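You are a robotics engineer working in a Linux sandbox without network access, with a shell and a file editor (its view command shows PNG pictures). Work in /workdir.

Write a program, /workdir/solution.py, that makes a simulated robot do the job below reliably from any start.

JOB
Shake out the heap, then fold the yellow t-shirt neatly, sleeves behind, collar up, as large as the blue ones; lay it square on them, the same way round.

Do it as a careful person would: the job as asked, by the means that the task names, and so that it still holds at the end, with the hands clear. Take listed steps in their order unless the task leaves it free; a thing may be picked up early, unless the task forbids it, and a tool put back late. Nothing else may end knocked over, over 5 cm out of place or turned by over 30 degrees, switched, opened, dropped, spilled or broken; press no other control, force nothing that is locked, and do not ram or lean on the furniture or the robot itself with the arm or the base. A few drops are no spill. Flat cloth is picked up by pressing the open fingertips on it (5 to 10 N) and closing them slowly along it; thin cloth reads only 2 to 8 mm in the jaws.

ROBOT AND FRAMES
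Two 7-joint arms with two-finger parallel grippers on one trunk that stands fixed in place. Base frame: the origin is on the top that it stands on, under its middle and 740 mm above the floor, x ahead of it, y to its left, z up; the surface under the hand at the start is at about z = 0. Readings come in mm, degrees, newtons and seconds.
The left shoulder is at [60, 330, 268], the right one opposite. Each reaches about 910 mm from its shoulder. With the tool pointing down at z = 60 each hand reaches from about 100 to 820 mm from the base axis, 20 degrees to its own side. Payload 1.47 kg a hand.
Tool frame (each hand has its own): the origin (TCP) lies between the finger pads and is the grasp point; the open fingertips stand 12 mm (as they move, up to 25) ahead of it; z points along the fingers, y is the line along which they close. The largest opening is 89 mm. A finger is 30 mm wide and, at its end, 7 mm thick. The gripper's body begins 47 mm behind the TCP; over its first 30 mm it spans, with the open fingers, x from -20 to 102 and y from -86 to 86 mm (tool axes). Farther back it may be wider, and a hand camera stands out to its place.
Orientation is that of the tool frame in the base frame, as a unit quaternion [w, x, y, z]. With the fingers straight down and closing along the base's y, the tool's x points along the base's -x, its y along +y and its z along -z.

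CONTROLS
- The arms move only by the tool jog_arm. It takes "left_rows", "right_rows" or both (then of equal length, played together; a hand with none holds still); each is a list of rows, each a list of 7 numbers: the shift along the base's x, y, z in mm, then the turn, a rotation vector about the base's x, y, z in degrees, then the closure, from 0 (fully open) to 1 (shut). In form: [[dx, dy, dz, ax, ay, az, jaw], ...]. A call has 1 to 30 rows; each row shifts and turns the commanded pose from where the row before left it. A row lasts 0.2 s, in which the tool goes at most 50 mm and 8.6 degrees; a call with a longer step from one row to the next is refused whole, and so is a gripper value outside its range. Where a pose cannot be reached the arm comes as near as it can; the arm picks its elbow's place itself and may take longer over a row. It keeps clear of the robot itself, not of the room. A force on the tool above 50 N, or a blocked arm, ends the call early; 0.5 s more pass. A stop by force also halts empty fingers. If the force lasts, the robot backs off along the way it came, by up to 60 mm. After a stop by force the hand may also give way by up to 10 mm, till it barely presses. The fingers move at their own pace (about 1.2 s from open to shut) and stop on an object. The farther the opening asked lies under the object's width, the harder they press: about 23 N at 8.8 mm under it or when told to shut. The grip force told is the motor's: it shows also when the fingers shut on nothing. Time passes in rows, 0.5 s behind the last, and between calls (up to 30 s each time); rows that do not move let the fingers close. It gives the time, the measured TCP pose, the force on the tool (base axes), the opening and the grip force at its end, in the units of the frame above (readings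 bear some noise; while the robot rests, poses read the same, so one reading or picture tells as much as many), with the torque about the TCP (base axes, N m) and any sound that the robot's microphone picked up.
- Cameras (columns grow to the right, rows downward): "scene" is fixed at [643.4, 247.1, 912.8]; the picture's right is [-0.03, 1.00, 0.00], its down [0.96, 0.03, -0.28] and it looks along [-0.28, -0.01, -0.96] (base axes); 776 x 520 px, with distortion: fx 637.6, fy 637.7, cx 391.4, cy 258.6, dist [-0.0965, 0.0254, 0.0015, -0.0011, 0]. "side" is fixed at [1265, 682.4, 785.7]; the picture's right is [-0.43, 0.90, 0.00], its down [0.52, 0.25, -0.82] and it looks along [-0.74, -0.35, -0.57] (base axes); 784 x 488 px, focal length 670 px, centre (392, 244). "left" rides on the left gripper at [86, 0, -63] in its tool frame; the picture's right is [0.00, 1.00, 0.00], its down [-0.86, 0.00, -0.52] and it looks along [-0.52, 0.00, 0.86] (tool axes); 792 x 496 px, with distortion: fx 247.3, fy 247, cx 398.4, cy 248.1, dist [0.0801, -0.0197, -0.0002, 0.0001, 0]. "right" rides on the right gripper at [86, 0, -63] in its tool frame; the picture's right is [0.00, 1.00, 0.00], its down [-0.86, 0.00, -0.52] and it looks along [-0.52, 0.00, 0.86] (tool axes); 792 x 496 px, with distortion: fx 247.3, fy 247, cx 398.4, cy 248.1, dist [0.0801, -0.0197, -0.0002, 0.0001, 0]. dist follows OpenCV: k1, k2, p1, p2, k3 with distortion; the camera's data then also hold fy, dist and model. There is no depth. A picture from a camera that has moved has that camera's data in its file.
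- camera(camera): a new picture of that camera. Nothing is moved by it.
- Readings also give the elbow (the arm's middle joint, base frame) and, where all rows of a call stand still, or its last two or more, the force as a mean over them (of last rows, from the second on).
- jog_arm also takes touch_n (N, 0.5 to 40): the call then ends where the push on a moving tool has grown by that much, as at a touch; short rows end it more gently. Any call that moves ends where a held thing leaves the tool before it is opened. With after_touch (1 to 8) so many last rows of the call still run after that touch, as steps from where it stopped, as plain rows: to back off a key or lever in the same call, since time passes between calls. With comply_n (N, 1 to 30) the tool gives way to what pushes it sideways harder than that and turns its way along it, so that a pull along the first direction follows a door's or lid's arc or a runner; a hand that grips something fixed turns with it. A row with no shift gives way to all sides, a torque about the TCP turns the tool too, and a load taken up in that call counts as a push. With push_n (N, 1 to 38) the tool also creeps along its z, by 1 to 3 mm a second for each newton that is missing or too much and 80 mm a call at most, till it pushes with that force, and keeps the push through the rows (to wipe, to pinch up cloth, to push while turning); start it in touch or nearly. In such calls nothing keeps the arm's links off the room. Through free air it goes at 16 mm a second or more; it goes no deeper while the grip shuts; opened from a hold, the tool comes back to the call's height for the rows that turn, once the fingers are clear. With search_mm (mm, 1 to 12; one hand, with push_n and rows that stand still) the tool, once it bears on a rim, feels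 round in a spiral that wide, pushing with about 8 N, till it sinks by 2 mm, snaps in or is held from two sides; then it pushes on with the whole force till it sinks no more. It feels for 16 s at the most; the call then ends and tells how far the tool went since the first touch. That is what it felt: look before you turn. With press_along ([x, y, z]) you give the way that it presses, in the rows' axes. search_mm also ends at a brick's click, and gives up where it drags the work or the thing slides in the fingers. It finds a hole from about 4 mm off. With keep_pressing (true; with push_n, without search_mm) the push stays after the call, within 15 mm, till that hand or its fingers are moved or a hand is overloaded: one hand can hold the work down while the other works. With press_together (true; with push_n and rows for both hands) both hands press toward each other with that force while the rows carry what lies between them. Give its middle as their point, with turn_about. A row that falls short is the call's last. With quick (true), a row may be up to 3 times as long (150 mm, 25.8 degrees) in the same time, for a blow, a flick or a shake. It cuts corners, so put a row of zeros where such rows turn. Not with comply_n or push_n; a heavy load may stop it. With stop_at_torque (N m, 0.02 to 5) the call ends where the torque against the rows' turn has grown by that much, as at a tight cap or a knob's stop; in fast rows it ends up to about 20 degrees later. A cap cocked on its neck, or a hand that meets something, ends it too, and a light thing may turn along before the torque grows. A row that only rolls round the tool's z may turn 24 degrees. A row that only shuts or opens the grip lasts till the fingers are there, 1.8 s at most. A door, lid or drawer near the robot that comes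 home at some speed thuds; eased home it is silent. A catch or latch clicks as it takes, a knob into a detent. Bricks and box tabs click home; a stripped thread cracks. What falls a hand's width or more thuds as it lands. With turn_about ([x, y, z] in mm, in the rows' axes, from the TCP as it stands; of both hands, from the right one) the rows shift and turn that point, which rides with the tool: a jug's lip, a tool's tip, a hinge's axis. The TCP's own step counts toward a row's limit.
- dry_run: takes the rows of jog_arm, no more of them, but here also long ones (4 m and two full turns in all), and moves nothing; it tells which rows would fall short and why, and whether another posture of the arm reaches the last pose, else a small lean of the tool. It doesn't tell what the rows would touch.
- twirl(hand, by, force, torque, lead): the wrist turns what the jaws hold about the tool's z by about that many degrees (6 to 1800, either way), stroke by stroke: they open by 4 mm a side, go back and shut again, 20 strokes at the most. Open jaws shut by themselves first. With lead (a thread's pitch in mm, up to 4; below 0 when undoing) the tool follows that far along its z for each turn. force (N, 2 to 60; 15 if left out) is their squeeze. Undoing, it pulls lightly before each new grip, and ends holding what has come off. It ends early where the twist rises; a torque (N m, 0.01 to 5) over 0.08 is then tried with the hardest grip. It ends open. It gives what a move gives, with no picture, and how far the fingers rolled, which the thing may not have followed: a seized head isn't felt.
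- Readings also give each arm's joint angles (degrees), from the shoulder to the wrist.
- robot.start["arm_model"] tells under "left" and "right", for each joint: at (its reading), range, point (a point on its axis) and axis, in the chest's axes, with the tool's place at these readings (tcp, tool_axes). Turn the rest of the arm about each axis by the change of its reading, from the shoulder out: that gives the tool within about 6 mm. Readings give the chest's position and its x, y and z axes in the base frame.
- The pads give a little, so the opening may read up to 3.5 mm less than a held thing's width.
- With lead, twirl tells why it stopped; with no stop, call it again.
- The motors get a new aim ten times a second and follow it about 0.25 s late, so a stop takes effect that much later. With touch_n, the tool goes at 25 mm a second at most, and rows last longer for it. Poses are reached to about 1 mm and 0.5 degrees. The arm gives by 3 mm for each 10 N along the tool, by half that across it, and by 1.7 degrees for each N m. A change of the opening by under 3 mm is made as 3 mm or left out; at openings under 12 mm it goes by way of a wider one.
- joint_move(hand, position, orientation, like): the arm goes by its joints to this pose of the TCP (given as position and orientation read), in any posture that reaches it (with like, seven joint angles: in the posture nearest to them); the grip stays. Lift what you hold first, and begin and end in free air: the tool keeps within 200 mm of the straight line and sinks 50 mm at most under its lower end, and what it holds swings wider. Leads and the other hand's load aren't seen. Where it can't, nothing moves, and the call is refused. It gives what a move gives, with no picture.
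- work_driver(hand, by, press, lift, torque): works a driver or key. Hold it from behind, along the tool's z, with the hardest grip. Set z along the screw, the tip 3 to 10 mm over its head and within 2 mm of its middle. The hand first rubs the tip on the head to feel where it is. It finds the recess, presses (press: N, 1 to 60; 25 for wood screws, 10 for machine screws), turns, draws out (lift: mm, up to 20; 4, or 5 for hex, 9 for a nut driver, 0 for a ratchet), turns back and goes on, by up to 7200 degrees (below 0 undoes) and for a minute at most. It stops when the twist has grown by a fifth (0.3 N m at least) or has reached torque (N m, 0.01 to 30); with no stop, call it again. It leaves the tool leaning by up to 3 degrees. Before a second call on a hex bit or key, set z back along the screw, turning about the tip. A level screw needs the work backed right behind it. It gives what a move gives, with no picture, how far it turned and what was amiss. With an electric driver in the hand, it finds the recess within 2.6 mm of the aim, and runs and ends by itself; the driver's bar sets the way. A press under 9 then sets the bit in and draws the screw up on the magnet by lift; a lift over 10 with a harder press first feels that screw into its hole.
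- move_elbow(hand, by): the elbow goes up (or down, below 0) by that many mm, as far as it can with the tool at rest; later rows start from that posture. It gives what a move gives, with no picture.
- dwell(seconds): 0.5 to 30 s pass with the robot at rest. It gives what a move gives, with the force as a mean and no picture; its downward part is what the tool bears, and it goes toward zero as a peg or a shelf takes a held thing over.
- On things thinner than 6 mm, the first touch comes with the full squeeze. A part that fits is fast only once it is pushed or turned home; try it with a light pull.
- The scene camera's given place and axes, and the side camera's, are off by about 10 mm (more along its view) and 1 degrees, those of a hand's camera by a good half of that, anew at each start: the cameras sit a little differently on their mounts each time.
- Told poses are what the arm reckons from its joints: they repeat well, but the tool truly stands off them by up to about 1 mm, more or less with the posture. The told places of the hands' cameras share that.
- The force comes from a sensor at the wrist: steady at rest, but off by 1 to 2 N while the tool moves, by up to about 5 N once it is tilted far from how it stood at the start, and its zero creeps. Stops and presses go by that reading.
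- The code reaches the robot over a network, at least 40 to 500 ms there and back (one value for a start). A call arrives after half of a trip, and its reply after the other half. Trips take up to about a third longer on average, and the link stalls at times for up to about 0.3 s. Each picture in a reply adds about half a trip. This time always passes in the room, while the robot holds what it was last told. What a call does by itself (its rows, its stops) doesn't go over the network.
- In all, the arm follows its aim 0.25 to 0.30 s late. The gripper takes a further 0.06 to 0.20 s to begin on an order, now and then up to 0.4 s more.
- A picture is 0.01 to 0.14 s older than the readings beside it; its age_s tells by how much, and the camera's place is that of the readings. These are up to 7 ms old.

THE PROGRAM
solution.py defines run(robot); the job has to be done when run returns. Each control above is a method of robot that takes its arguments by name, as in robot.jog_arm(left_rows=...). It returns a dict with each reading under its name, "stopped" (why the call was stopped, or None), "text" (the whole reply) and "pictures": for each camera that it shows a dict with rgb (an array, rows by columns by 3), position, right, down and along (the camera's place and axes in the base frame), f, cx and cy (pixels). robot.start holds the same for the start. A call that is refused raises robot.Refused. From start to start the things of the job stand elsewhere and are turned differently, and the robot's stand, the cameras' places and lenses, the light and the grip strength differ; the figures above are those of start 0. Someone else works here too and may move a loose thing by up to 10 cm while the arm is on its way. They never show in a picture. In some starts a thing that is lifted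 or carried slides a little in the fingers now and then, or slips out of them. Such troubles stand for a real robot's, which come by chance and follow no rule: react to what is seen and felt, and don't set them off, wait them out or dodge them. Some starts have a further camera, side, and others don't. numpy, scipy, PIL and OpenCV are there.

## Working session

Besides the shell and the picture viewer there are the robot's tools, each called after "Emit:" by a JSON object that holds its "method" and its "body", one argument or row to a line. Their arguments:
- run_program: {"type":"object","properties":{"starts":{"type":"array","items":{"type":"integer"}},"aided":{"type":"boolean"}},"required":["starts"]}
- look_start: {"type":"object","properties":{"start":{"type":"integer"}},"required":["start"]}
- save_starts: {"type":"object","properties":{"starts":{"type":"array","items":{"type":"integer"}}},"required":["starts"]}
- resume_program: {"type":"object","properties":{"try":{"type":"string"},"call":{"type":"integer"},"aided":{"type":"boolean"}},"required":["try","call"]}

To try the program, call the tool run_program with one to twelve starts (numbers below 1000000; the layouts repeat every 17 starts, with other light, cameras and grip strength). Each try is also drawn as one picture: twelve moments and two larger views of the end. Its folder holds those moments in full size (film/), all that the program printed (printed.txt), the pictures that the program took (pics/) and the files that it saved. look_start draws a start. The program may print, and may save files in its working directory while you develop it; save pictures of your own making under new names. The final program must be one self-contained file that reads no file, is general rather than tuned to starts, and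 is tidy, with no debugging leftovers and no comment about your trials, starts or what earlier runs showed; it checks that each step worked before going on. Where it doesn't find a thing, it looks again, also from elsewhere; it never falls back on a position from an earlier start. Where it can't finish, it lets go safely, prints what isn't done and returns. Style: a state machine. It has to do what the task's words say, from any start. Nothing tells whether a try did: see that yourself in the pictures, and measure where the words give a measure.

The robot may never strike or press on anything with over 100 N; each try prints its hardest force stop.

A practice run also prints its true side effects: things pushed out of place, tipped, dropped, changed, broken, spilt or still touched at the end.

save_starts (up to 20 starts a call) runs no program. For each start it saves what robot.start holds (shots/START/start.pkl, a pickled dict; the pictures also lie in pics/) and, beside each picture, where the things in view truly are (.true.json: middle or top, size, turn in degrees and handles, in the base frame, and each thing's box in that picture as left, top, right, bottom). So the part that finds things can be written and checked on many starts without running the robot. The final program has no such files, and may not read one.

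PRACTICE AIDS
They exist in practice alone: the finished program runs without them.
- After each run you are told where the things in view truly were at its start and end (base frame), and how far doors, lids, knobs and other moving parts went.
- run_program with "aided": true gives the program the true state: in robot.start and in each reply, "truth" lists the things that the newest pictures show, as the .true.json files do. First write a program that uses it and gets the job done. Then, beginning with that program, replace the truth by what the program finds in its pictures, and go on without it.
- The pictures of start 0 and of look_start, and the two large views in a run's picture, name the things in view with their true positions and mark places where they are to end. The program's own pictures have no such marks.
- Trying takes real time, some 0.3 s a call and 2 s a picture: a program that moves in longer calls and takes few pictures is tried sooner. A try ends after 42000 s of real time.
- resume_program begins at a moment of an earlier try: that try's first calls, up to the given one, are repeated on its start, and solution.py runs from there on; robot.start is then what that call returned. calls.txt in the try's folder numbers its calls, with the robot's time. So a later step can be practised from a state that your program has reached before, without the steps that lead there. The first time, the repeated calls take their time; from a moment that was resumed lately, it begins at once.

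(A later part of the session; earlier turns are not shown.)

```bash
cd /workdir; cat src/a_geom.py; cat src/b_arm.py
```

```text
import time

import cv2
import numpy as np
from scipy import ndimage as ndi
from scipy.optimize import least_squares
from scipy.spatial.transform import Rotation

HANDS = ("left", "right")
UP = np.array([0.0, 0.0, 1.0])


class Trouble(Exception):
    """A step did not work; the state machine looks again and goes on from what it sees."""


# ---------------------------------------------------------------- geometry

def other(hand):
    return "left" if hand == "right" else "right"


def norm(v):
    return np.linalg.norm(v, axis=-1)


def unit(v):
    v = np.asarray(v, float)
    return v / np.maximum(norm(v), 1e-9)[..., None]


def heading(degrees):
    """The level unit vector at this angle from the base's x."""
    a = np.radians(degrees)
    return np.stack([np.cos(a), np.sin(a), 0 * a], -1)


def bearing(v):
    return np.degrees(np.arctan2(v[..., 1], v[..., 0]))


def wrap(degrees):
    return (degrees + 180) % 360 - 180


def at_height(p, z):
    return np.array([p[0], p[1], z], float)


def spin(rotvec):
    """Rotation matrices of rotation vectors (radians)."""
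    rotvec = np.asarray(rotvec, float)
    return Rotation.from_rotvec(rotvec.reshape(-1, 3)).as_matrix().reshape(rotvec.shape + (3,))


def turn_between(a, b):
    """The rotation vectors that take frames a to frames b."""
    m = b @ np.swapaxes(a, -1, -2)
    return Rotation.from_matrix(m.reshape(-1, 3, 3)).as_rotvec().reshape(m.shape[:-1])


def tool_down(yaw, lean=0.0, toward=0.0):
    """Fingers down with the tool's x at this yaw, then leant so that they point toward a bearing."""
    x = heading(yaw)
    frame = np.stack([x, np.cross(-UP, x), 0 * x - UP], -1)
    return spin(np.radians(lean)[..., None] * np.cross(-UP, heading(toward))) @ frame


def segment_distance(p, a, b):
    a, b = np.asarray(a, float), np.asarray(b, float)
    t = np.clip((p - a) @ (b - a) / max((b - a) @ (b - a), 1e-9), 0, 1)
    return norm(p - a - t[..., None] * (b - a))


class View:
    """A picture with its camera's data."""

    def __init__(self, picture):
        self.rgb = picture["rgb"]
        self.position = np.array(picture["position"], float)
        self.axes = np.array([picture["right"], picture["down"], picture["along"]], float)
        self.lens = np.array([[picture["f"], 0, picture["cx"]],
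                              [0, picture.get("fy", picture["f"]), picture["cy"]], [0, 0, 1.0]])
        self.dist = np.array(picture.get("dist", np.zeros(5)), float)

    def pixels(self, local):
        """Pixels of points given in the camera's axes; far outside the picture where not in view."""
        z = np.maximum(local[..., 2], 1e-3)
        x, y = local[..., 0] / z, local[..., 1] / z
        r2 = np.minimum(x * x + y * y, 100)
        (fx, _, cx), (_, fy, cy) = self.lens[:2]
        k1, k2, p1, p2, k3 = self.dist
        gain = 1 + r2 * (k1 + r2 * (k2 + r2 * k3))
        u = fx * (x * gain + 2 * p1 * x * y + p2 * (r2 + 2 * x * x)) + cx
        v = fy * (y * gain + p1 * (r2 + 2 * y * y) + 2 * p2 * x * y) + cy
        ahead = (local[..., 2] > 1) & (r2 < 1.1 * (cx * cx + cy * cy) / fx ** 2 + 0.1)
        return np.where(ahead[..., None], np.stack([u, v], -1), -999).astype(np.float32)

    def project(self, points):
        return self.pixels((points - self.position) @ self.axes.T)

    def rays(self, pixels):
        flat = cv2.undistortPoints(np.asarray(pixels, float).reshape(-1, 1, 2), self.lens, self.dist)[:, 0]
        return unit(np.c_[flat, np.ones(len(flat))] @ self.axes)

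    def on_plane(self, pixels, z):
        rays = self.rays(pixels)
        return self.position + rays * ((z - self.position[2]) / np.minimum(rays[:, 2], -1e-3))[:, None]


# ---------------------------------------------------------------- the arms and the room

# Spheres round the right arm standing upright: link, place from the shoulder, radius. The left is its mirror image.
LINK_SPHERES = np.array([
    (0, 0, 0, -225, 54), (0, 0, 0, -150, 46), (0, 0, 0, -70, 46), (0, 0, 15, 0, 50),
    (1, 0, 75, 0, 52), (1, 0, 80, 65, 50), (1, 0, 65, 135, 52), (1, 0, 0, 155, 48),
    (2, 10, 0, 225, 48), (2, 52, 15, 293, 48), (2, 52, -30, 293, 48),
    (3, 52, -80, 293, 48), (3, 15, -80, 345, 48), (3, -25, -60, 390, 48), (3, -25, 0, 400, 47),
    (4, -25, 0, 470, 44), (4, -25, -50, 555, 40), (4, -25, -55, 635, 42),
    (5, -25, 0, 635, 45), (5, -101, 0, 625, 48), (5, -101, 0, 700, 46)], float)
# Spheres round the gripper and its camera, in tool axes.
TOOL_SPHERES = np.array([(0, 0, -130, 52), (0, 0, -85, 48), (0, 52, -48, 30), (0, -52, -48, 30),
                         (86, 0, -63, 24), (-45, 0, -90, 25), (0, 0, -10, 22)], float)
RADII = np.r_[LINK_SPHERES[:, 4], TOOL_SPHERES[:, 3]]
SHOULDER, WRIST, GRIPPER = 8, 17, len(LINK_SPHERES)   # where these parts end or begin among the spheres
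POLE = [((0, 0, 0), (0, 0, 60), 50), ((45, 0, 100), (-100, 0, 100), 32),
        ((-5, 0, 120), (-160, 0, 780), 24), ((-110, -25, 825), (-110, 25, 825), 75)]
TABLE_LENGTH, TABLE_DEPTH = 1430.0, 810.0
SHELF_DEPTH, SHELF_HEIGHT = 300.0, 678.0


class Arm:
    """Kinematics of one arm, for many postures at once (radians)."""

    def __init__(self, model, chest, mirrored):
        self.at = np.radians(model["at"])
        self.limits = np.radians(model["range"])
        self.points = np.array(model["point"]) + chest
        self.axes = unit(model["axis"])
        self.base = at_height(self.points[0], 0)
        self.tcp = np.array(model["tcp"]) + chest
        self.tool = Rotation.from_matrix(np.array(model["tool_axes"]).T).as_matrix()
        self.cross = np.array([np.cross(np.eye(3), a) for a in self.axes])
        self.cross2 = self.cross @ self.cross
        turns, shifts = self.chain(np.zeros((1, 7)))
        link = LINK_SPHERES[:, 0].astype(int)
        upright = self.points[0] + LINK_SPHERES[:, 1:4] * [1, -1 if mirrored else 1, 1]
        self.link = np.r_[link, np.full(len(TOOL_SPHERES), 6)]
        self.centres = np.r_[np.einsum("sab,sa->sb", turns[0, link], upright - shifts[0, link]),
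                             self.tcp + TOOL_SPHERES[:, :3] @ self.tool.T]

    def chain(self, q):
        d = (q - self.at)[..., None, None]
        turns = np.eye(3) + np.sin(d) * self.cross + (1 - np.cos(d)) * self.cross2
        shifts = self.points[..., None] - turns @ self.points[..., None]
        for j in range(1, 7):
            shifts[:, j] = shifts[:, j - 1] + turns[:, j - 1] @ shifts[:, j]
            turns[:, j] = turns[:, j - 1] @ turns[:, j]
        return turns, shifts[..., 0]

    def pose(self, q):
        turns, shifts = self.chain(q)
        return turns[:, 6] @ self.tcp + shifts[:, 6], turns[:, 6] @ self.tool

    def spheres(self, q):
        turns, shifts = self.chain(q)
        return np.einsum("nsab,sb->nsa", turns[:, self.link], self.centres) + shifts[:, self.link]

    def follow(self, q, position, frame, steps):
        """Go toward tool poses with the least joint motion, as the arm's controller does. Also gives the miss."""
        for _ in range(steps):
            turns, shifts = self.chain(q)
            tcp = turns[:, 6] @ self.tcp + shifts[:, 6]
            axes = (turns @ self.axes[..., None])[..., 0]
            levers = tcp[:, None] - (turns @ self.points[..., None])[..., 0] - shifts
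            jacobian = np.concatenate([np.cross(axes, levers), 200 * axes], 2)
            m = frame @ np.swapaxes(turns[:, 6] @ self.tool, 1, 2)
            twist = np.stack([m[:, 2, 1] - m[:, 1, 2], m[:, 0, 2] - m[:, 2, 0], m[:, 1, 0] - m[:, 0, 1]], 1) / 2
            angle = np.arctan2(norm(twist), (np.einsum("nii->n", m) - 1) / 2)
            error = np.c_[position - tcp, 200 * unit(twist) * angle[:, None]]
            gram = np.swapaxes(jacobian, 1, 2) @ jacobian + 30 * np.eye(6)
            dq = (jacobian @ np.linalg.solve(gram, error[..., None]))[..., 0]
            dq *= np.minimum(1, 0.5 / np.maximum(np.abs(dq).max(1), 1e-9))[:, None]
            q = np.clip(q + dq, self.limits[:, 0], self.limits[:, 1])
        return q, norm(error)

    def postures(self, position, frame, rng, swivel=0.35):
        """An elbow-up posture for each tool pose, with the elbow swung out at random. Also gives the miss."""
        wrist = position - 247 * frame[:, :, 2] - self.points[0]
        around = np.arctan2(wrist[:, 1], wrist[:, 0])
        reach = np.clip(norm(wrist) - 50, 120, 620)
        hand = self.axes[0, 2]
        q = np.zeros((len(position), 7))
        q[:, 2] = swivel * rng.normal(size=len(q))
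        q[:, 0] = hand * around - 0.7 * q[:, 2]
        q[:, 3] = 0.4 + np.arccos((reach ** 2 - 298 ** 2 - 351 ** 2) / (2 * 298 * 351))
        q[:, 1] = np.arctan2(norm(wrist[:, :2]), wrist[:, 2]) - 0.5 * q[:, 3]
        q[:, 5] = np.pi - q[:, 1] - q[:, 3]
        twist = turn_between(self.pose(q)[1], frame)
        q[:, 6] = -hand * twist[:, 2]
        return self.follow(np.clip(q, self.limits[:, 0], self.limits[:, 1]), position, frame, 14)


class Room:
    """The table, with a wall and shelves along one side, a wall at one end and a fan off the other."""

    def __init__(self, angle, end, wall):
        self.axes = np.array([heading(angle), heading(angle + 90), UP])   # to the free end, to the wall, up
        self.end, self.wall = end, wall
        self.pile = None

    def on_table(self, points):
        """How far inside the table's outline the points lie."""
        u, v = points @ self.axes[0] - self.end, points @ self.axes[1] - self.wall
        return np.minimum(np.minimum(-u, u + TABLE_LENGTH), np.minimum(-v, v + TABLE_DEPTH))

    def from_walls(self, points):
        return np.minimum(self.wall - points @ self.axes[1], points @ self.axes[0] - self.end + TABLE_LENGTH)

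    def gaps(self, centres):
        """The gap between each sphere of an arm and the nearest fixed thing."""
        u, v, z = np.moveaxis(centres @ self.axes.T - [self.end, self.wall, 0], -1, 0)
        beside, below = np.maximum(-SHELF_DEPTH - v, 0), np.maximum(SHELF_HEIGHT - z, 0)
        shelf = np.sqrt(beside ** 2 + below ** 2 + np.maximum(u - 10, 0) ** 2)
        along = np.maximum(np.minimum(np.abs(u + 215), np.abs(u + TABLE_LENGTH - 215)) - 25, 0)
        bracket = np.sqrt(along ** 2 + np.maximum(-255 - v, 0) ** 2 + np.maximum(SHELF_HEIGHT - 25 - z, 0) ** 2)
        fan = np.sqrt((u - 470) ** 2 + (v + 420) ** 2 + (z - 250) ** 2) - 260
        gap = np.minimum.reduce([shelf, bracket, fan, -v, u + TABLE_LENGTH])
        for a, b, radius in POLE:
            gap = np.minimum(gap, segment_distance(centres, a, b) - radius)
        floor = np.hypot(z, np.minimum(self.on_table(centres), 0))
        if self.pile is not None:
            floor = np.minimum(floor, np.hypot(z - self.pile.height, np.maximum(self.pile.outside(centres), 0)))
        gap[..., SHOULDER:-1] = np.minimum(gap, floor + 12)[..., SHOULDER:-1]
        return gap - RADII


def sphere_gaps(a, a_radii, b, b_radii):
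    """For each sphere of a, the gap to the nearest of b."""
    squares = (a * a).sum(-1)[..., None] + (b * b).sum(-1)[..., None, :] - 2 * a @ np.swapaxes(b, -1, -2)
    return (np.sqrt(np.maximum(squares, 0)) - b_radii).min(-1) - a_radii


class Planner:
    """Finds postures and paths that keep the arms off the room, the pole and each other."""

    def __init__(self, arms, room):
        self.arms, self.room = arms, room
        self.rng = np.random.default_rng(0)

    def clearance(self, hand, q, others=None):
        """The least gap in each posture; others are the other arm's spheres."""
        centres = self.arms[hand].spheres(q)
        gap = self.room.gaps(centres)[:, 4:].min(1)
        own = sphere_gaps(centres[:, WRIST:], RADII[WRIST:], centres[:, :SHOULDER + 1], RADII[:SHOULDER + 1])
        gap = np.minimum(gap, own.min(1) + 5)
        if others is not None:
            gap = np.minimum(gap, sphere_gaps(centres, RADII, others, RADII).min(1))
        return gap

    def strain(self, hand, q, miss, others=None):
        """Under 1 for a posture with room to spare, over 10 for one that will not do."""
        limits = self.arms[hand].limits
        spare = np.degrees(np.minimum(q - limits[:, 0], limits[:, 1] - q)).min(1)
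        gap = self.clearance(hand, q, others)
        return (np.maximum(40 - gap, 0) / 9) ** 2 + (np.maximum(10 - spare, 0) / 2.5) ** 2 + np.maximum(miss - 3, 0)

    def roll(self, hand, q, positions, frames, others=None):
        """Follow key poses (paths, keys, ...) from postures q. Gives the worst strain and the postures at the keys."""
        arm = self.arms[hand]
        worst = np.zeros(len(q))
        visited = [q]
        for k in range(1, positions.shape[1]):
            shift, turn = positions[:, k] - positions[:, k - 1], turn_between(frames[:, k - 1], frames[:, k])
            parts = int(np.clip(max(np.median(norm(shift)) / 70, np.median(norm(turn)) / 0.3), 0, 7)) + 1
            for t in np.arange(1, parts + 1) / parts:
                q, miss = arm.follow(q, positions[:, k - 1] + t * shift, spin(t * turn) @ frames[:, k - 1], 3)
                near = others if others is None or others.ndim == 2 else others[k - 1] + t * (others[k] - others[k - 1])
                worst = np.maximum(worst, self.strain(hand, q, miss, near))
            visited.append(q)
        return worst, np.stack(visited, 1)

    def easy_frames(self, hand, positions, yaws):
        """Tool frames for these points: down, but leant outward where the point is high or far."""
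        away = positions - self.arms[hand].base
        radius, z = norm(away[..., :2]), positions[..., 2]
        lean = np.clip((z - 200) * 0.22, 0, 75) * np.clip((radius - 220) / 250, 0, 1)
        lean = np.maximum(lean, np.clip((np.hypot(radius, 0.5 * z) - 660) * 0.27, 0, 70))
        return tool_down(yaws, lean, bearing(away))

    def rough_cost(self, hand, positions, yaws):
        """The strain of many paths (paths, keys, 3), judged by their key points alone."""
        flat = positions.reshape(-1, 3)
        q, miss = self.arms[hand].postures(flat, self.easy_frames(hand, flat, yaws.ravel()), self.rng, 0)
        return self.strain(hand, q, miss).reshape(positions.shape[:2]).max(1)

    def shape(self, hand, keys, start=None, others=None, rounds=7, count=72):
        """Choose the tool's frames along a path, within what each key allows, and the posture to begin in."""
        arm = self.arms[hand]
        positions = np.array([key.position for key in keys])
        yaws = np.array([key.yaw for key in keys])
        loose = np.array([[key.roll, key.pitch, key.swing] for key in keys])
        easy = self.easy_frames(hand, positions, yaws)
        wanted = np.array([key.frame() for key in keys])
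        mean = np.einsum("kab,ka->kb", tool_down(yaws), np.degrees(turn_between(wanted, easy)))
        mean = np.clip(mean, -loose, loose)
        spread = np.minimum(loose, 50) * 0.5
        best = None
        for attempt in range(rounds):
            drift = self.rng.normal(size=(count, 1, 3)) * 0.7 + self.rng.normal(size=(count, len(keys), 3)) * 0.6
            drift[:8] = 0
            offsets = np.clip(mean + spread * drift, -loose, loose)
            if best is not None:
                offsets[0] = best[3]
            axes = np.radians(offsets[..., None, :]) * tool_down(yaws)
            frames = spin(axes[..., 2]) @ spin(axes[..., 0] + axes[..., 1]) @ wanted
            if start is not None:
                q, miss = np.tile(start, (count, 1)), np.zeros(count)
                frames[:, 0] = arm.pose(start[None])[1]
            elif best is None:
                q, miss = arm.postures(np.tile(positions[0], (count, 1)), frames[:, 0], self.rng, 0.5)
            else:
                q = best[2][0] + 0.25 * self.rng.normal(size=(count, 7)) * (np.arange(count) > 0)[:, None]
                q, miss = arm.follow(q, positions[0], frames[:, 0], 7)
            worst, visited = self.roll(hand, q, np.tile(positions, (count, 1, 1)), frames, others)
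            worst += np.maximum(miss - 3, 0)
            cost = (worst + 1.5 * ((offsets / np.maximum(loose, 1)) ** 2).mean(1).sum(1)
                    + 0.25 * np.abs(np.diff(visited, axis=1)).max(2).sum(1) + 0.3 * np.abs(visited[:, 0, 2]))
            order = np.argsort(cost)
            best = worst[order[0]], frames[order[0]], visited[order[0]], offsets[order[0]], cost[order[0]]
            mean = offsets[order[:8]].mean(0)
            spread = 0.5 * spread + 0.6 * offsets[order[:8]].std(0)
            if (attempt >= 2 and best[0] < 0.7) or (attempt >= 2 and best[0] > 400 / attempt):
                break
        return Course(hand, keys, best[1], best[2], best[0], best[4])

    def route(self, hand, start, goal, others, floor):
        """Postures that lead from start to goal by straight joint moves, the TCP staying above floor."""
        arm = self.arms[hand]
        ends = np.array([start, goal])
        least = min(self.clearance(hand, ends, others).min() - 3, 22)
        floor = min(floor, arm.pose(ends)[0][:, 2].min() - 15)

        def free(a, b):
            q = (a[:, None] + np.linspace(0, 1, 22)[:, None] * (b - a)[:, None]).reshape(-1, 7)
            ok = (self.clearance(hand, q, others) > least) & (arm.pose(q)[0][:, 2] > floor)
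            return ok.reshape(len(a), -1).all(1)

        if free(ends[:1], ends[1:])[0]:
            return [goal]
        trees = [[[start]], [[goal]]]
        for attempt in range(14):
            mix = self.rng.uniform(-0.1, 1.1, size=(150, 7))
            via = start + mix * (goal - start) + self.rng.normal(size=(150, 7)) * (0.2 + 0.06 * attempt)
            via = np.clip(via, arm.limits[:, 0] + 0.1, arm.limits[:, 1] - 0.1)
            via = via[self.clearance(hand, via, others) > least]
            if not len(via):
                continue
            links = []
            for tree in trees:
                tips = np.array([branch[-1] for branch in tree])
                nearest = np.abs(via[:, None] - tips).max(2).argmin(1)
                links.append((nearest, free(tips[nearest], via)))
            both = np.flatnonzero(links[0][1] & links[1][1])
            if len(both):
                paths = [trees[0][links[0][0][i]] + [via[i]] + trees[1][links[1][0][i]][::-1] for i in both]
                return min(paths, key=lambda path: np.abs(np.diff(path, axis=0)).max(1).sum())[1:]
            for tree, (nearest, ok) in zip(trees, links):
                tree += [tree[nearest[i]] + [via[i]] for i in np.flatnonzero(ok)[:25]]
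        return None


class Key:
    """A key point of a hand's path. The tool points down at a yaw, leant about its x (roll) and its y (pitch).
    The planner may add as much roll, pitch and yaw (swing) as given, in degrees."""

    def __init__(self, position, yaw, roll=0, pitch=0, swing=0, lean=(0, 0)):
        self.position, self.yaw = np.array(position, float), float(yaw)
        self.roll, self.pitch, self.swing, self.lean = roll, pitch, swing, lean

    def frame(self):
        return tool_down(self.yaw, *self.lean)


class Course:
    """A planned path: its keys with the tool's frame and the arm's posture at each."""

    def __init__(self, hand, keys, frames, postures, strain, cost):
        self.hand, self.frames, self.postures, self.strain, self.cost = hand, frames, postures, strain, cost
        self.positions = np.array([key.position for key in keys])
        self.ok = strain < 10
```

```bash
cd /workdir; cat dev/lib.py dev/core.py dev/table.py; cat solution.py
```

```text
import glob,pickle,json,sys
exec(compile(''.join(open(f).read() for f in sorted(glob.glob('/workdir/src/[a-z]_*.py'))),'/tmp/all_src.py','exec'))
open('/tmp/all_src.py','w').write(''.join(open(f).read() for f in sorted(glob.glob('/workdir/src/[a-z]_*.py'))))
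np.set_printoptions(precision=1,suppress=True,linewidth=160)
ROOMS={**{i:(45,1032,430) for i in(0,1,8,11)},**{i:(-45,530,545) for i in(3,4,5,12,13,16)},**{i:(-45,622,545) for i in(2,6,7,10)},9:(-45,718,555),14:(135,290,425),15:(45,430,418)}
def start(i): return pickle.load(open(f'/workdir/shots/{i}/start.pkl','rb'))
def arms_of(s): return {h:Arm(s['arm_model'][h],np.array(s['chest position']),h=='left') for h in HANDS}
def loadview(f):
    p=json.load(open(f.replace('.png','.json'))); p['rgb']=cv2.imread(f)[...,::-1].copy(); return View(p)
def recs(f):
    with open(f,'rb') as fh:
        while True:
            try: yield pickle.load(fh)
            except EOFError: return
import numpy as np, cv2, time, pickle
from scipy.spatial.transform import Rotation as Rot
HANDS=('left','right')
def unit(v):
    v=np.asarray(v,float); return v/max(np.linalg.norm(v),1e-9)
def qmat(q): return Rot.from_quat([q[1],q[2],q[3],q[0]]).as_matrix()
def matq(R):
    q=Rot.from_matrix(R).as_quat(); return [float(q[3]),float(q[0]),float(q[1]),float(q[2])]
def frame(z,x):
    z=unit(z); x=np.asarray(x,float); x=unit(x-z*(x@z)); return np.stack([x,np.cross(z,x),z],1)
def dirv(a): a=np.radians(a); return np.array([np.cos(a),np.sin(a),0.])
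class Cam:
    def __init__(s,p):
        s.rgb=p.get('rgb'); s.pos=np.array(p['position'],float)
        s.R=np.array([p['right'],p['down'],p['along']],float)
        s.K=np.array([[p['f'],0,p['cx']],[0,p.get('fy',p['f']),p['cy']],[0,0,1.]])
        s.dist=np.array(p.get('dist',np.zeros(5)),float)
    def project(s,P):
        d=(np.asarray(P,float)-s.pos)@s.R.T
        z=np.maximum(d[...,2],1e-3); x=d[...,0]/z; y=d[...,1]/z; r2=x*x+y*y
        ok=(d[...,2]>1)&(r2<1.15*((s.K[0,2]**2+s.K[1,2]**2)/s.K[0,0]**2)+.1)
        k1,k2,p1,p2,k3=s.dist; g=1+k1*r2+k2*r2**2+k3*r2**3
        u=s.K[0,0]*(x*g+2*p1*x*y+p2*(r2+2*x*x))+s.K[0,2]; v=s.K[1,1]*(y*g+p1*(r2+2*y*y)+2*p2*x*y)+s.K[1,2]
        return np.where(ok[...,None],np.stack([u,v],-1),-100.)
    def rays(s,uv):
        n=cv2.undistortPoints(np.asarray(uv,float).reshape(-1,1,2),s.K,s.dist).reshape(-1,2)
        d=np.c_[n,np.ones(len(n))]@s.R; return d/np.linalg.norm(d,axis=1)[:,None]
    def ground(s,uv,z=0):
        d=s.rays(uv); return s.pos+d*((z-s.pos[2])/d[:,2])[:,None]
def loadcam(f):
    import json
    p=json.load(open(f.replace('.png','.json'))); p['rgb']=cv2.imread(f)[...,::-1].copy(); return Cam(p)
def triang(cams,uvs):
    A=np.zeros((3,3));b=np.zeros(3)
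    for c,uv in zip(cams,uvs):
        d=c.rays([uv])[0]; M=np.eye(3)-np.outer(d,d); A+=M; b+=M@c.pos
    return np.linalg.solve(A,b)
class Arm:
    def __init__(s,m,chest):
        s.at=np.radians(m['at']); s.lim=np.radians(m['range']); s.pt=np.array(m['point'])+chest
        s.ax=np.array(m['axis']); s.ax/=np.linalg.norm(s.ax,axis=1)[:,None]
        s.tcp=np.array(m['tcp'])+chest; s.R0=np.array(m['tool_axes']).T
        s.Kx=np.array([np.cross(np.eye(3),a) for a in s.ax]); s.K2=s.Kx@s.Kx
    def chain(s,q):
        q=np.atleast_2d(q); n=len(q); d=q-s.at
        R=np.tile(np.eye(3),(n,1,1)); t=np.zeros((n,3)); Rs=[];ts=[]
        for j in range(7):
            Rj=np.eye(3)+np.sin(d[:,j])[:,None,None]*s.Kx[j]+(1-np.cos(d[:,j]))[:,None,None]*s.K2[j]
            t=t+np.einsum('nij,nj->ni',R,s.pt[j]-Rj@s.pt[j]); R=R@Rj; Rs.append(R); ts.append(t)
        return np.stack(Rs,1),np.stack(ts,1)
    def fk(s,q):
        R,t=s.chain(q); p=R[:,6]@s.tcp+t[:,6]
        ax=np.einsum('njab,jb->nja',R,s.ax); pt=np.einsum('njab,jb->nja',R,s.pt)+t
        J=np.concatenate([np.cross(ax,p[:,None]-pt),ax],2).transpose(0,2,1)
        return p,R[:,6]@s.R0,J,pt
    def ik(s,q,p,R,it=40):
        q=np.atleast_2d(q).copy(); W=np.array([1,1,1,200,200,200.])
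        for _ in range(it):
            pc,Rc,J,_=s.fk(q)
            e=np.concatenate([p-pc,Rot.from_matrix(R@Rc.transpose(0,2,1)).as_rotvec()],1)*W
            J=J*W[:,None]
            dq=np.einsum('nij,ni->nj',J,np.linalg.solve(J@J.transpose(0,2,1)+100*np.eye(6),e[...,None])[...,0])
            dq*=np.minimum(1,.4/np.maximum(np.abs(dq).max(1),1e-9))[:,None]
            q=np.clip(q+dq,s.lim[:,0],s.lim[:,1])
        return q,np.linalg.norm(e,axis=1)
class Bot:
    def __init__(s,robot):
        s.robot=robot; s.r=robot.start; s.jaw={h:(0 if robot.start[h+'_width']>60 else 1) for h in HANDS}
        if 'arm_model' in robot.start:
            s.arm={h:Arm(robot.start['arm_model'][h],np.array(robot.start['chest position'])) for h in HANDS}
        s.truth=robot.start.get('truth'); s.log=open('log.pkl','wb'); s.t0=time.time(); s.n=0
        print('clock',time.strftime('%H:%M:%S'))
    def call(s,name,**k):
        t=time.time(); r=getattr(s.robot,name)(**k); s.n+=1
        if 'left_position' in r: s.r=r
        if r.get('truth'): s.truth=r['truth']
        pickle.dump((name,k,{a:b for a,b in r.items() if a!='pictures'}),s.log); s.log.flush()
        print(s.n,name,k.get('camera',''),'real %.0f/%.0f'%(time.time()-t,time.time()-s.t0),'t',r.get('time'),r['stopped'] or '',
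              *([f"{h[0]}{np.round(r[h+'_position']).astype(int).tolist()} w{r[h+'_width']}" for h in HANDS] if 'left_position' in r else []),flush=True)
        return r
    def shirt(s): return [t for t in s.truth if 'yellow' in t['name']][0]
    def p(s,h): return np.array(s.r[h+'_position'],float)
    def R(s,h): return qmat(s.r[h+'_orientation'])
    def q(s,h): return np.radians(s.r[h+'_joint angles'])
    def look(s,c): return Cam(s.call('camera',camera=c)['pictures'][c])
    def rows(s,way,step=45,turn=8):
        """way: list of {hand:(p,R,jaw)} with optional 'n'."""
        cur={h:(s.p(h),s.R(h),s.jaw[h]) for h in HANDS}; out={h:[] for h in HANDS}
        for w in way:
            d={};n=w.get('n',1)
            for h in HANDS:
                t=list(w.get(h,()))+[None]*3; t=[cur[h][i] if t[i] is None else t[i] for i in range(3)]
                t[0]=np.array(t[0],float)
                d[h]=(t[0]-cur[h][0],np.degrees(Rot.from_matrix(t[1]@cur[h][1].T).as_rotvec()),cur[h][2],t[2]); cur[h]=t
                n=max(n,int(np.ceil(np.linalg.norm(d[h][0])/w.get('step',step))),int(np.ceil(np.linalg.norm(d[h][1])/turn)))
            for h in HANDS:
                for i in range(n): out[h].append([float(x) for x in (*(d[h][0]/n),*(d[h][1]/n),min(1,max(0,d[h][2]+(d[h][3]-d[h][2])*(i+1)/n)))])
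        return {h:out[h] for h in HANDS if any(h in w for w in way)}
    def move(s,*way,step=45,turn=8,**k):
        rows=s.rows(way,step,turn); n=len(next(iter(rows.values())))
        for i in range(0,n,30):
            r=s.call('jog_arm',**{h+'_rows':v[i:i+30] for h,v in rows.items()},**k)
            for h,v in rows.items(): s.jaw[h]=v[i:i+30][-1][6]
            if r['stopped']: return False
        return True
def start_id(robot):
    import glob
    for i in range(17):
        s=pickle.load(open(f'/workdir/shots/{i}/start.pkl','rb'))
        if np.abs(np.array(s['left_position'])-robot.start['left_position']).max()<2: return i
def down(xdeg,tilt=0,tdeg=0):
    R=frame([0,0,-1],dirv(xdeg))
    return Rot.from_rotvec(np.radians(tilt)*np.cross([0,0,-1],dirv(tdeg))).as_matrix()@R
def jmove(b,h,p,R):
    a=b.arm[h]; rng=np.random.default_rng(0)
    d=np.array(p)-a.pt[0]; az=np.arctan2(d[1],d[0])*a.ax[0,2]
    q0=np.array([az,0,0,2,0,1,0])+rng.normal(size=(60,7))*[.2,.4,.2,.4,.6,.6,1.5]
    q,e=a.ik(q0,np.array(p,float),R,60)
    c=e*10+np.abs(q[:,2])+np.abs(q[:,4])*.5+np.abs(q[:,6])*.2+np.abs(q[:,0]-az)
    i=np.argmin(c); print('like',np.degrees(q[i]).round(),e[i])
    return b.call('joint_move',hand=h,position=[float(x) for x in p],orientation=matq(R),like=np.degrees(q[i]).tolist())
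import sys; sys.path.insert(0,'/workdir/dev')
from core import *
from scipy.optimize import minimize
from scipy import ndimage as ndi
TABLE=(1430.,810.)
def chroma(rgb,s=1.2):
    f=cv2.GaussianBlur(rgb.astype('f4'),(0,0),s)+3; l=np.log(f)
    return (l[...,0]+l[...,1])/2-l[...,2],l[...,0]-l[...,1],f.mean(2)
def grey_level(y,rg,v):
    """warmth of grey things in this picture: the colder of two peaks, grey and wood"""
    ok=(v>45)&(v<235)&(rg>-.2)
    h,e=np.histogram(y[ok],bins=120,range=(-.4,.8)); h=np.sqrt(ndi.gaussian_filter1d(h.astype(float),2.5)); c=(e[1:]+e[:-1])/2
    wood=ndi.maximum_filter1d(np.r_[h[27:],np.zeros(27)],11)
    s=(h+.05*h.max())*(wood+.25*h.max())*np.exp(-((c-.04)/.3)**2)
    return c[s.argmax()]
def find_table(cams,bases,dbg=None):
    res=6; g=np.arange(-1410,1411,res); X,Y=np.meshgrid(g,g,indexing='ij'); P=np.stack([X,Y,0*X],-1)
    wood=np.zeros(X.shape,'f4'); other=wood.copy(); rough=wood.copy(); seen=wood.copy()
    for c in cams:
        y,rg,v=chroma(c.rgb); y=y-grey_level(y,rg,v)
        vote=np.where((v>35)&(y>-.2)&(y<.8)&(rg>-.25),np.where(y>.135,1,-1),0).astype('f4')
        l=np.log(c.rgb.mean(2,dtype='f4')+5); vein=np.abs(cv2.GaussianBlur(l,(0,0),1.5)-cv2.GaussianBlur(l,(0,0),4))
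        vein=cv2.medianBlur(np.clip(vein*3000,0,255).astype('u1'),31).astype('f4')
        uv=c.project(P).astype('f4'); m=cv2.remap(vote,uv,None,cv2.INTER_NEAREST)
        m*=np.linalg.norm(P-c.pos,axis=-1)<3*c.pos[2]
        wood+=m>0; other+=m<0; rough+=(m<0)*cv2.remap(vein,uv,None,cv2.INTER_NEAREST)
    score=np.where(wood>0,1,np.where(other>0,-.6,0)).astype('f4')
    best=(-1e9,); n=len(g); U,V=X,Y
    for a in np.arange(0,180,1.):
        M=cv2.getRotationMatrix2D((n//2,n//2),-a,1); r=cv2.warpAffine(score,M,(n,n))
        b=cv2.boxFilter(r,-1,(int(TABLE[1]/res),int(TABLE[0]/res)),normalize=False,borderType=cv2.BORDER_CONSTANT)
        for p in bases: b[(np.abs(U-p@dirv(a))>TABLE[0]/2-30)|(np.abs(V-p@dirv(a+90))>TABLE[1]/2-30)]=-1e8
        i,j=np.unravel_index(b.argmax(),b.shape)
        if b[i,j]>best[0]: best=(b[i,j],a,g[i]*dirv(a)+g[j]*dirv(a+90))
    _,a,c=best
    u=(P-c)@dirv(a); v=(P-c)@dirv(a+90); tex=rough/np.maximum(other,1); ok=(other>0)&(wood==0)
    def floor(m): return (tex[m&ok]>25).sum()/(50+(m&ok).sum())
    ends=[floor((s*u>TABLE[0]/2+30)&(s*u<TABLE[0]/2+300)&(np.abs(v)<300)) for s in(1,-1)]
    sides=[floor((s*v>TABLE[1]/2+30)&(s*v<TABLE[1]/2+300)&(np.abs(u)<TABLE[0]/2)) for s in(1,-1)]
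    k=ends[0]-ends[1]+sides[1]-sides[0]
    if k<0: a-=180
    if dbg is not None:
        im=cv2.cvtColor(((score+.6)*150).astype('u1'),cv2.COLOR_GRAY2BGR); im[ok&(tex>25)]=(200,80,0)
        q=np.array([c+i*TABLE[0]/2*dirv(a)+j*TABLE[1]/2*dirv(a+90) for i,j in((1,1),(1,-1),(-1,-1),(-1,1))])
        q=((q[:,1::-1]+1410)/res).astype('i4')
        cv2.polylines(im,[q],True,(0,0,255),1); cv2.line(im,q[0],q[3],(0,255,0),2); dbg.append(cv2.resize(im[::-1,::-1],(300,300),interpolation=cv2.INTER_AREA))
    return a,c,k
BASES=np.array([[60,330,0],[60,-330,0.]])
if __name__=='__main__':
    d=[]
    for i in range(34):
        s=pickle.load(open(f'shots/{i}/start.pkl','rb')); t=time.time()
        a,c,k=find_table([Cam(p) for k,p in s['pictures'].items() if k!='side'],BASES,d); cv2.putText(d[-1],str(i),(5,20),0,.7,(0,255,0),2)
        print(i,a,'end %.0f wall %.0f'%(c@dirv(a)+TABLE[0]/2,c@dirv(a+90)+TABLE[1]/2),'k %.2f'%k)
    d+=[d[0]*0]*2
    cv2.imwrite('/tmp/m.jpg',np.vstack([np.hstack(d[i:i+6]) for i in range(0,36,6)]))
import sys; sys.path.insert(0,'/workdir/dev')
from core import *
def survey(b,h,p,dirs):
    b.move({h:(p,)})
    for p2,a in dirs:
        b.move({h:(p2,down(180+a,80,a))}); b.look(h); b.look('scene'); b.look('side')
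def run(robot):
    i=start_id(robot); b=Bot(robot); print('start',i)
    if i==0: survey(b,'right',[450,-100,380],[([450,-100,380],60),([330,50,400],100),([250,-50,400],135)])
    elif i==5: survey(b,'right',[420,-450,380],[([450,-400,380],20),([400,-330,400],60),([300,-250,400],110)])
    elif i==14: survey(b,'left',[400,300,380],[([450,250,400],-50),([380,150,400],-100)])
    elif i==15: survey(b,'right',[420,-250,380],[([400,-200,380],60),([300,-150,400],110)])
    else:
        t=b.shirt(); c=np.array(t['centre'],float); k=np.array(t['own_corners'][2],float)
        out=unit((k-c)*[1,1,0]); a=np.degrees(np.arctan2(out[1],out[0]))
        g=k-out*15; z=14
        if i in(2,6): a+=90
        if i==10: g=c
        v=g-[60,-330,0]; az=np.degrees(np.arctan2(v[1],v[0])); a=az+(a-az+90)%180-90
        print(t,g,a,az)
        b.move({'left':([330,120,250],)})
        jmove(b,'right',[g[0],g[1],220],down(a))
        b.look('right')
        if i==10:
            b.move({'right':([g[0],g[1],105],None,0)})
            b.move({'right':(None,None,1),'n':6})
        else:
            b.move({'right':([g[0],g[1],100],None,.45)},{'right':([g[0],g[1],26],)})
            b.look('right')
            b.move({'right':(None,None,1),'n':8},push_n=7)
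        print(b.r['text'])
        b.look('right')
        b.move({'right':([g[0],g[1],250],)},{'right':([400,-380,620],down(0,45,0))})
        print(b.shirt())
        b.look('side'); b.look('scene')
        b.call('jog_arm',right_rows=[[0,0,-90,0,0,0,1],[0,0,90,0,0,0,1]]*3,quick=True)
        print(b.shirt())
        b.look('side')
```

View /workdir/start0/pics/000_scene.png

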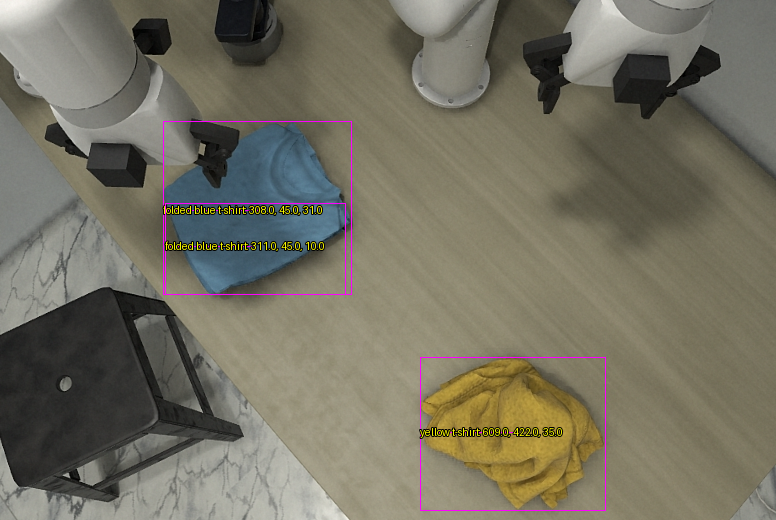

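```bash
cd /workdir; ls runs/003_start2 runs/003_start2/pics runs/002_start1/pics; cat runs/003_start2/printed.txt | cut -c1-600; cat dev/mont.py; ls shots/0 shots/0/pics; cat shots/0/pics/*scene.true.json
```

```text
runs/002_start1/pics:
000_left.json
000_left.png
000_right.json
000_right.png
000_scene.json
000_scene.png
000_side.json
000_side.png
008_side.json
008_side.png
009_scene.json
009_scene.png
011_side.json
011_side.png
014_right.json
014_right.png

runs/003_start2:
calls.txt
film
film.png
log.pkl
pics
printed.txt
solution.py

runs/003_start2/pics:
000_left.json
000_left.png
000_right.json
000_right.png
000_scene.json
000_scene.png
000_side.json
000_side.png
004_right.json
004_right.png
006_right.json
006_right.png
009_right.json
009_right.png
011_side.json
011_side.png
012_scene.json
012_scene.png
014_side.json
014_side.png
clock 20:04:18
start 2
{'name': 'yellow t-shirt', 'centre': [259.0, -173.0, 35.0], 'corners': [[329.0, -263.0, 10.0], [382.0, -163.0, 4.0], [229.0, -85.0, 12.0], [130.0, -174.0, 3.0]], 'top_z': 131.0, 'own_corners': [[189.0, -212.0, 2.0], [245.0, -152.0, 1.0], [328.0, -246.0, 1.0], [169.0, -144.0, 3.0]], 'lies_open': 0.18, 'neck': [365.0, -165.0, 2.0]} [ 317.69626296 -235.09894487    1.        ] 43.3864610671188 20.217092344218766
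1 jog_arm  real 7/7 t 2.0  l[329, 120, 249] w88.8 r[373, -400, 354] w88.8
like [ 20. -40.   0. 152.   0.  67. -23.] 3.6895824318834893e-13
2 joint_move  real 12/19 t 6.3  l[330, 120, 250] w88.8 r[318, -235, 220] w88.8
3 camera right real 2/21 t None 
4 jog_arm  real 31/52 t 8.1  l[330, 120, 250] w88.8 r[319, -234, 31] w50.2
5 camera right real 4/56 t None 
6 jog_arm  real 380/436 t 16.2  l[330, 120, 250] w88.8 r[318, -234, 33] w7.3
time: 16.2
left_position: [329.5, 119.9, 249.5]
left_orientation: [0.0, 0.0, 1.0, 0.0]
left_force: [0.1, -0.1, -0.2]
left_mean force: [0.13, -0.06, -0.11]
left_ft_torque: [0.01, 0.01, 0.0]
left_width: 88.8
left_gripper_force: 0.1
left_joint angles: [40.2, -25.9, -2.0, 138.1, -0.9, 67.7, -141.2]
left_elbow: [0.0, 383.9, 555.0]
right_position: [318.3, -233.8, 33.4]
right_orientation: [-0.002, 0.929, 0.371, -0.001]
right_force: [-1.3, 0.8, 6.7]
right_mean force: [-1.4, 0.96, 7.09]
right_ft_torque: [0.04, 0.08, 0.01]
right_width: 7.3
right_gripper_force: 10.3
right_joint angles: [19.8, -11.1, 0.7, 168.1, 0.8, 23.0, -23.9]
right_elbow: [55.0, -331.0, 566.1]
right joints allow a turn about the tool's z of: [230.0, -200.0]
chest position: [-0.2, 0.1, 267.9]
chest axes: [[1.0, 0.0, 0.0001], [0.0, 1.0, -0.0001], [-0.0001, 0.0001, 1.0]]
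7 camera right real 7/442 t None 
8 jog_arm  real 119/561 t 20.0  l[330, 120, 250] w88.8 r[399, -382, 617] w5.9
{'name': 'yellow t-shirt', 'centre': [439.0, -380.0, 446.0], 'corners': [[531.0, -423.0, 314.0], [475.0, -306.0, 486.0], [337.0, -376.0, 295.0], [476.0, -472.0, 398.0]], 'top_z': 622.0, 'own_corners': [[381.0, -408.0, 415.0], [387.0, -439.0, 481.0], [418.0, -403.0, 607.0], [368.0, -353.0, 203.0]], 'lies_open': 0.11, 'neck': [484.0, -444.0, 348.0]}
9 camera side real 4/565 t None 
10 camera scene real 6/571 t None 
11 jog_arm  real 87/658 t 23.0  l[330, 120, 250] w88.8 r[399, -382, 616] w5.9
{'name': 'yellow t-shirt', 'centre': [429.0, -375.0, 440.0], 'corners': [[442.0, -468.0, 384.0], [500.0, -365.0, 388.0], [456.0, -297.0, 482.0], [328.0, -346.0, 206.0]], 'top_z': 617.0, 'own_corners': [[373.0, -396.0, 408.0], [385.0, -421.0, 467.0], [420.0, -405.0, 601.0], [340.0, -350.0, 203.0]], 'lies_open': 0.1, 'neck': [450.0, -436.0, 335.0]}
12 camera side real 5/663 t None 
import sys,cv2,numpy as np
def mont(files,cols,out,w=640):
    ims=[]
    for f in files:
        im=cv2.imread(f) if isinstance(f,str) else f
        h=int(w*0.66); s=min(w/im.shape[1],h/im.shape[0]); r=cv2.resize(im,None,fx=s,fy=s,interpolation=cv2.INTER_AREA if s<1 else cv2.INTER_CUBIC)
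        c=np.zeros((h,w,3),'u1'); c[:r.shape[0],:r.shape[1]]=r[:h,:w]
        if isinstance(f,str): cv2.putText(c,f.replace('runs/','').replace('pics/','').replace('.png',''),(4,16),0,.55,(0,0,255),2)
        ims.append(c)
    while len(ims)%cols: ims.append(ims[0]*0)
    cv2.imwrite(out,np.vstack([np.hstack(ims[i:i+cols]) for i in range(0,len(ims),cols)]),[cv2.IMWRITE_JPEG_QUALITY,90])
if __name__=='__main__': mont(sys.argv[3:],int(sys.argv[1]),'/tmp/m.jpg',int(sys.argv[2]))
shots/0:
pics
start.pkl

shots/0/pics:
000_left.json
000_left.png
000_left.true.json
000_right.json
000_right.png
000_right.true.json
000_scene.json
000_scene.png
000_scene.true.json
000_side.json
000_side.png
000_side.true.json
{"time_s": 0.0, "things": [{"name": "yellow t-shirt", "centre": [609.0, 422.0, 35.0], "corners": [[711.0, 472.0, 10.0], [623.0, 545.0, 4.0], [515.0, 427.0, 10.0], [584.0, 295.0, 3.0]], "top_z": 129.0, "own_corners": [[633.0, 345.0, 2.0], [585.0, 412.0, 1.0], [694.0, 474.0, 1.0], [562.0, 339.0, 3.0]], "lies_open": 0.18, "neck": [623.0, 527.0, 2.0], "box": [420, 357, 605, 510]}, {"name": "folded blue t-shirt", "centre": [308.0, 45.0, 31.0], "size": [215.0, 244.0, 21.0], "yaw": 34.0, "tilt": 0, "foot_top_z": [21.0, 41.0], "box": [163, 121, 351, 294]}, {"name": "folded blue t-shirt", "centre": [311.0, 45.0, 10.0], "size": [215.0, 244.0, 21.0], "yaw": 32.0, "tilt": 0, "foot_top_z": [-2.0, 22.0], "box": [165, 203, 345, 294]}]}
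```

```bash
cd /workdir; python3 dev/mont.py 3 640 runs/003_start2/pics/004_right.png runs/003_start2/pics/006_right.png runs/003_start2/pics/009_right.png runs/003_start2/pics/011_side.png runs/003_start2/pics/012_scene.png runs/003_start2/pics/014_side.png runs/003_start10/pics/0{04_right,10_side,11_scene}.png 2>&1 | tail -1; ls runs/003_start10/pics runs/003_start9/pics
```

```text
AttributeError: 'NoneType' object has no attribute 'shape'
runs/003_start10/pics:
000_left.json
000_left.png
000_right.json
000_right.png
000_scene.json
000_scene.png
000_side.json
000_side.png
004_right.json
004_right.png
008_right.json
008_right.png
011_side.json
011_side.png
012_scene.json
012_scene.png
014_side.json
014_side.png

runs/003_start9/pics:
000_left.json
000_left.png
000_right.json
000_right.png
000_scene.json
000_scene.png
000_side.json
000_side.png
004_right.json
004_right.png
006_right.json
006_right.png
009_right.json
009_right.png
011_side.json
011_side.png
012_scene.json
012_scene.png
014_side.json
014_side.png
```

```bash
cd /workdir; python3 dev/mont.py 3 640 runs/003_start2/pics/004_right.png runs/003_start2/pics/006_right.png runs/003_start2/pics/009_right.png runs/003_start2/pics/011_side.png runs/003_start2/pics/012_scene.png runs/003_start2/pics/014_side.png runs/003_start10/pics/0{04_right,11_side,12_scene}.png
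```

```text
(no output)
```

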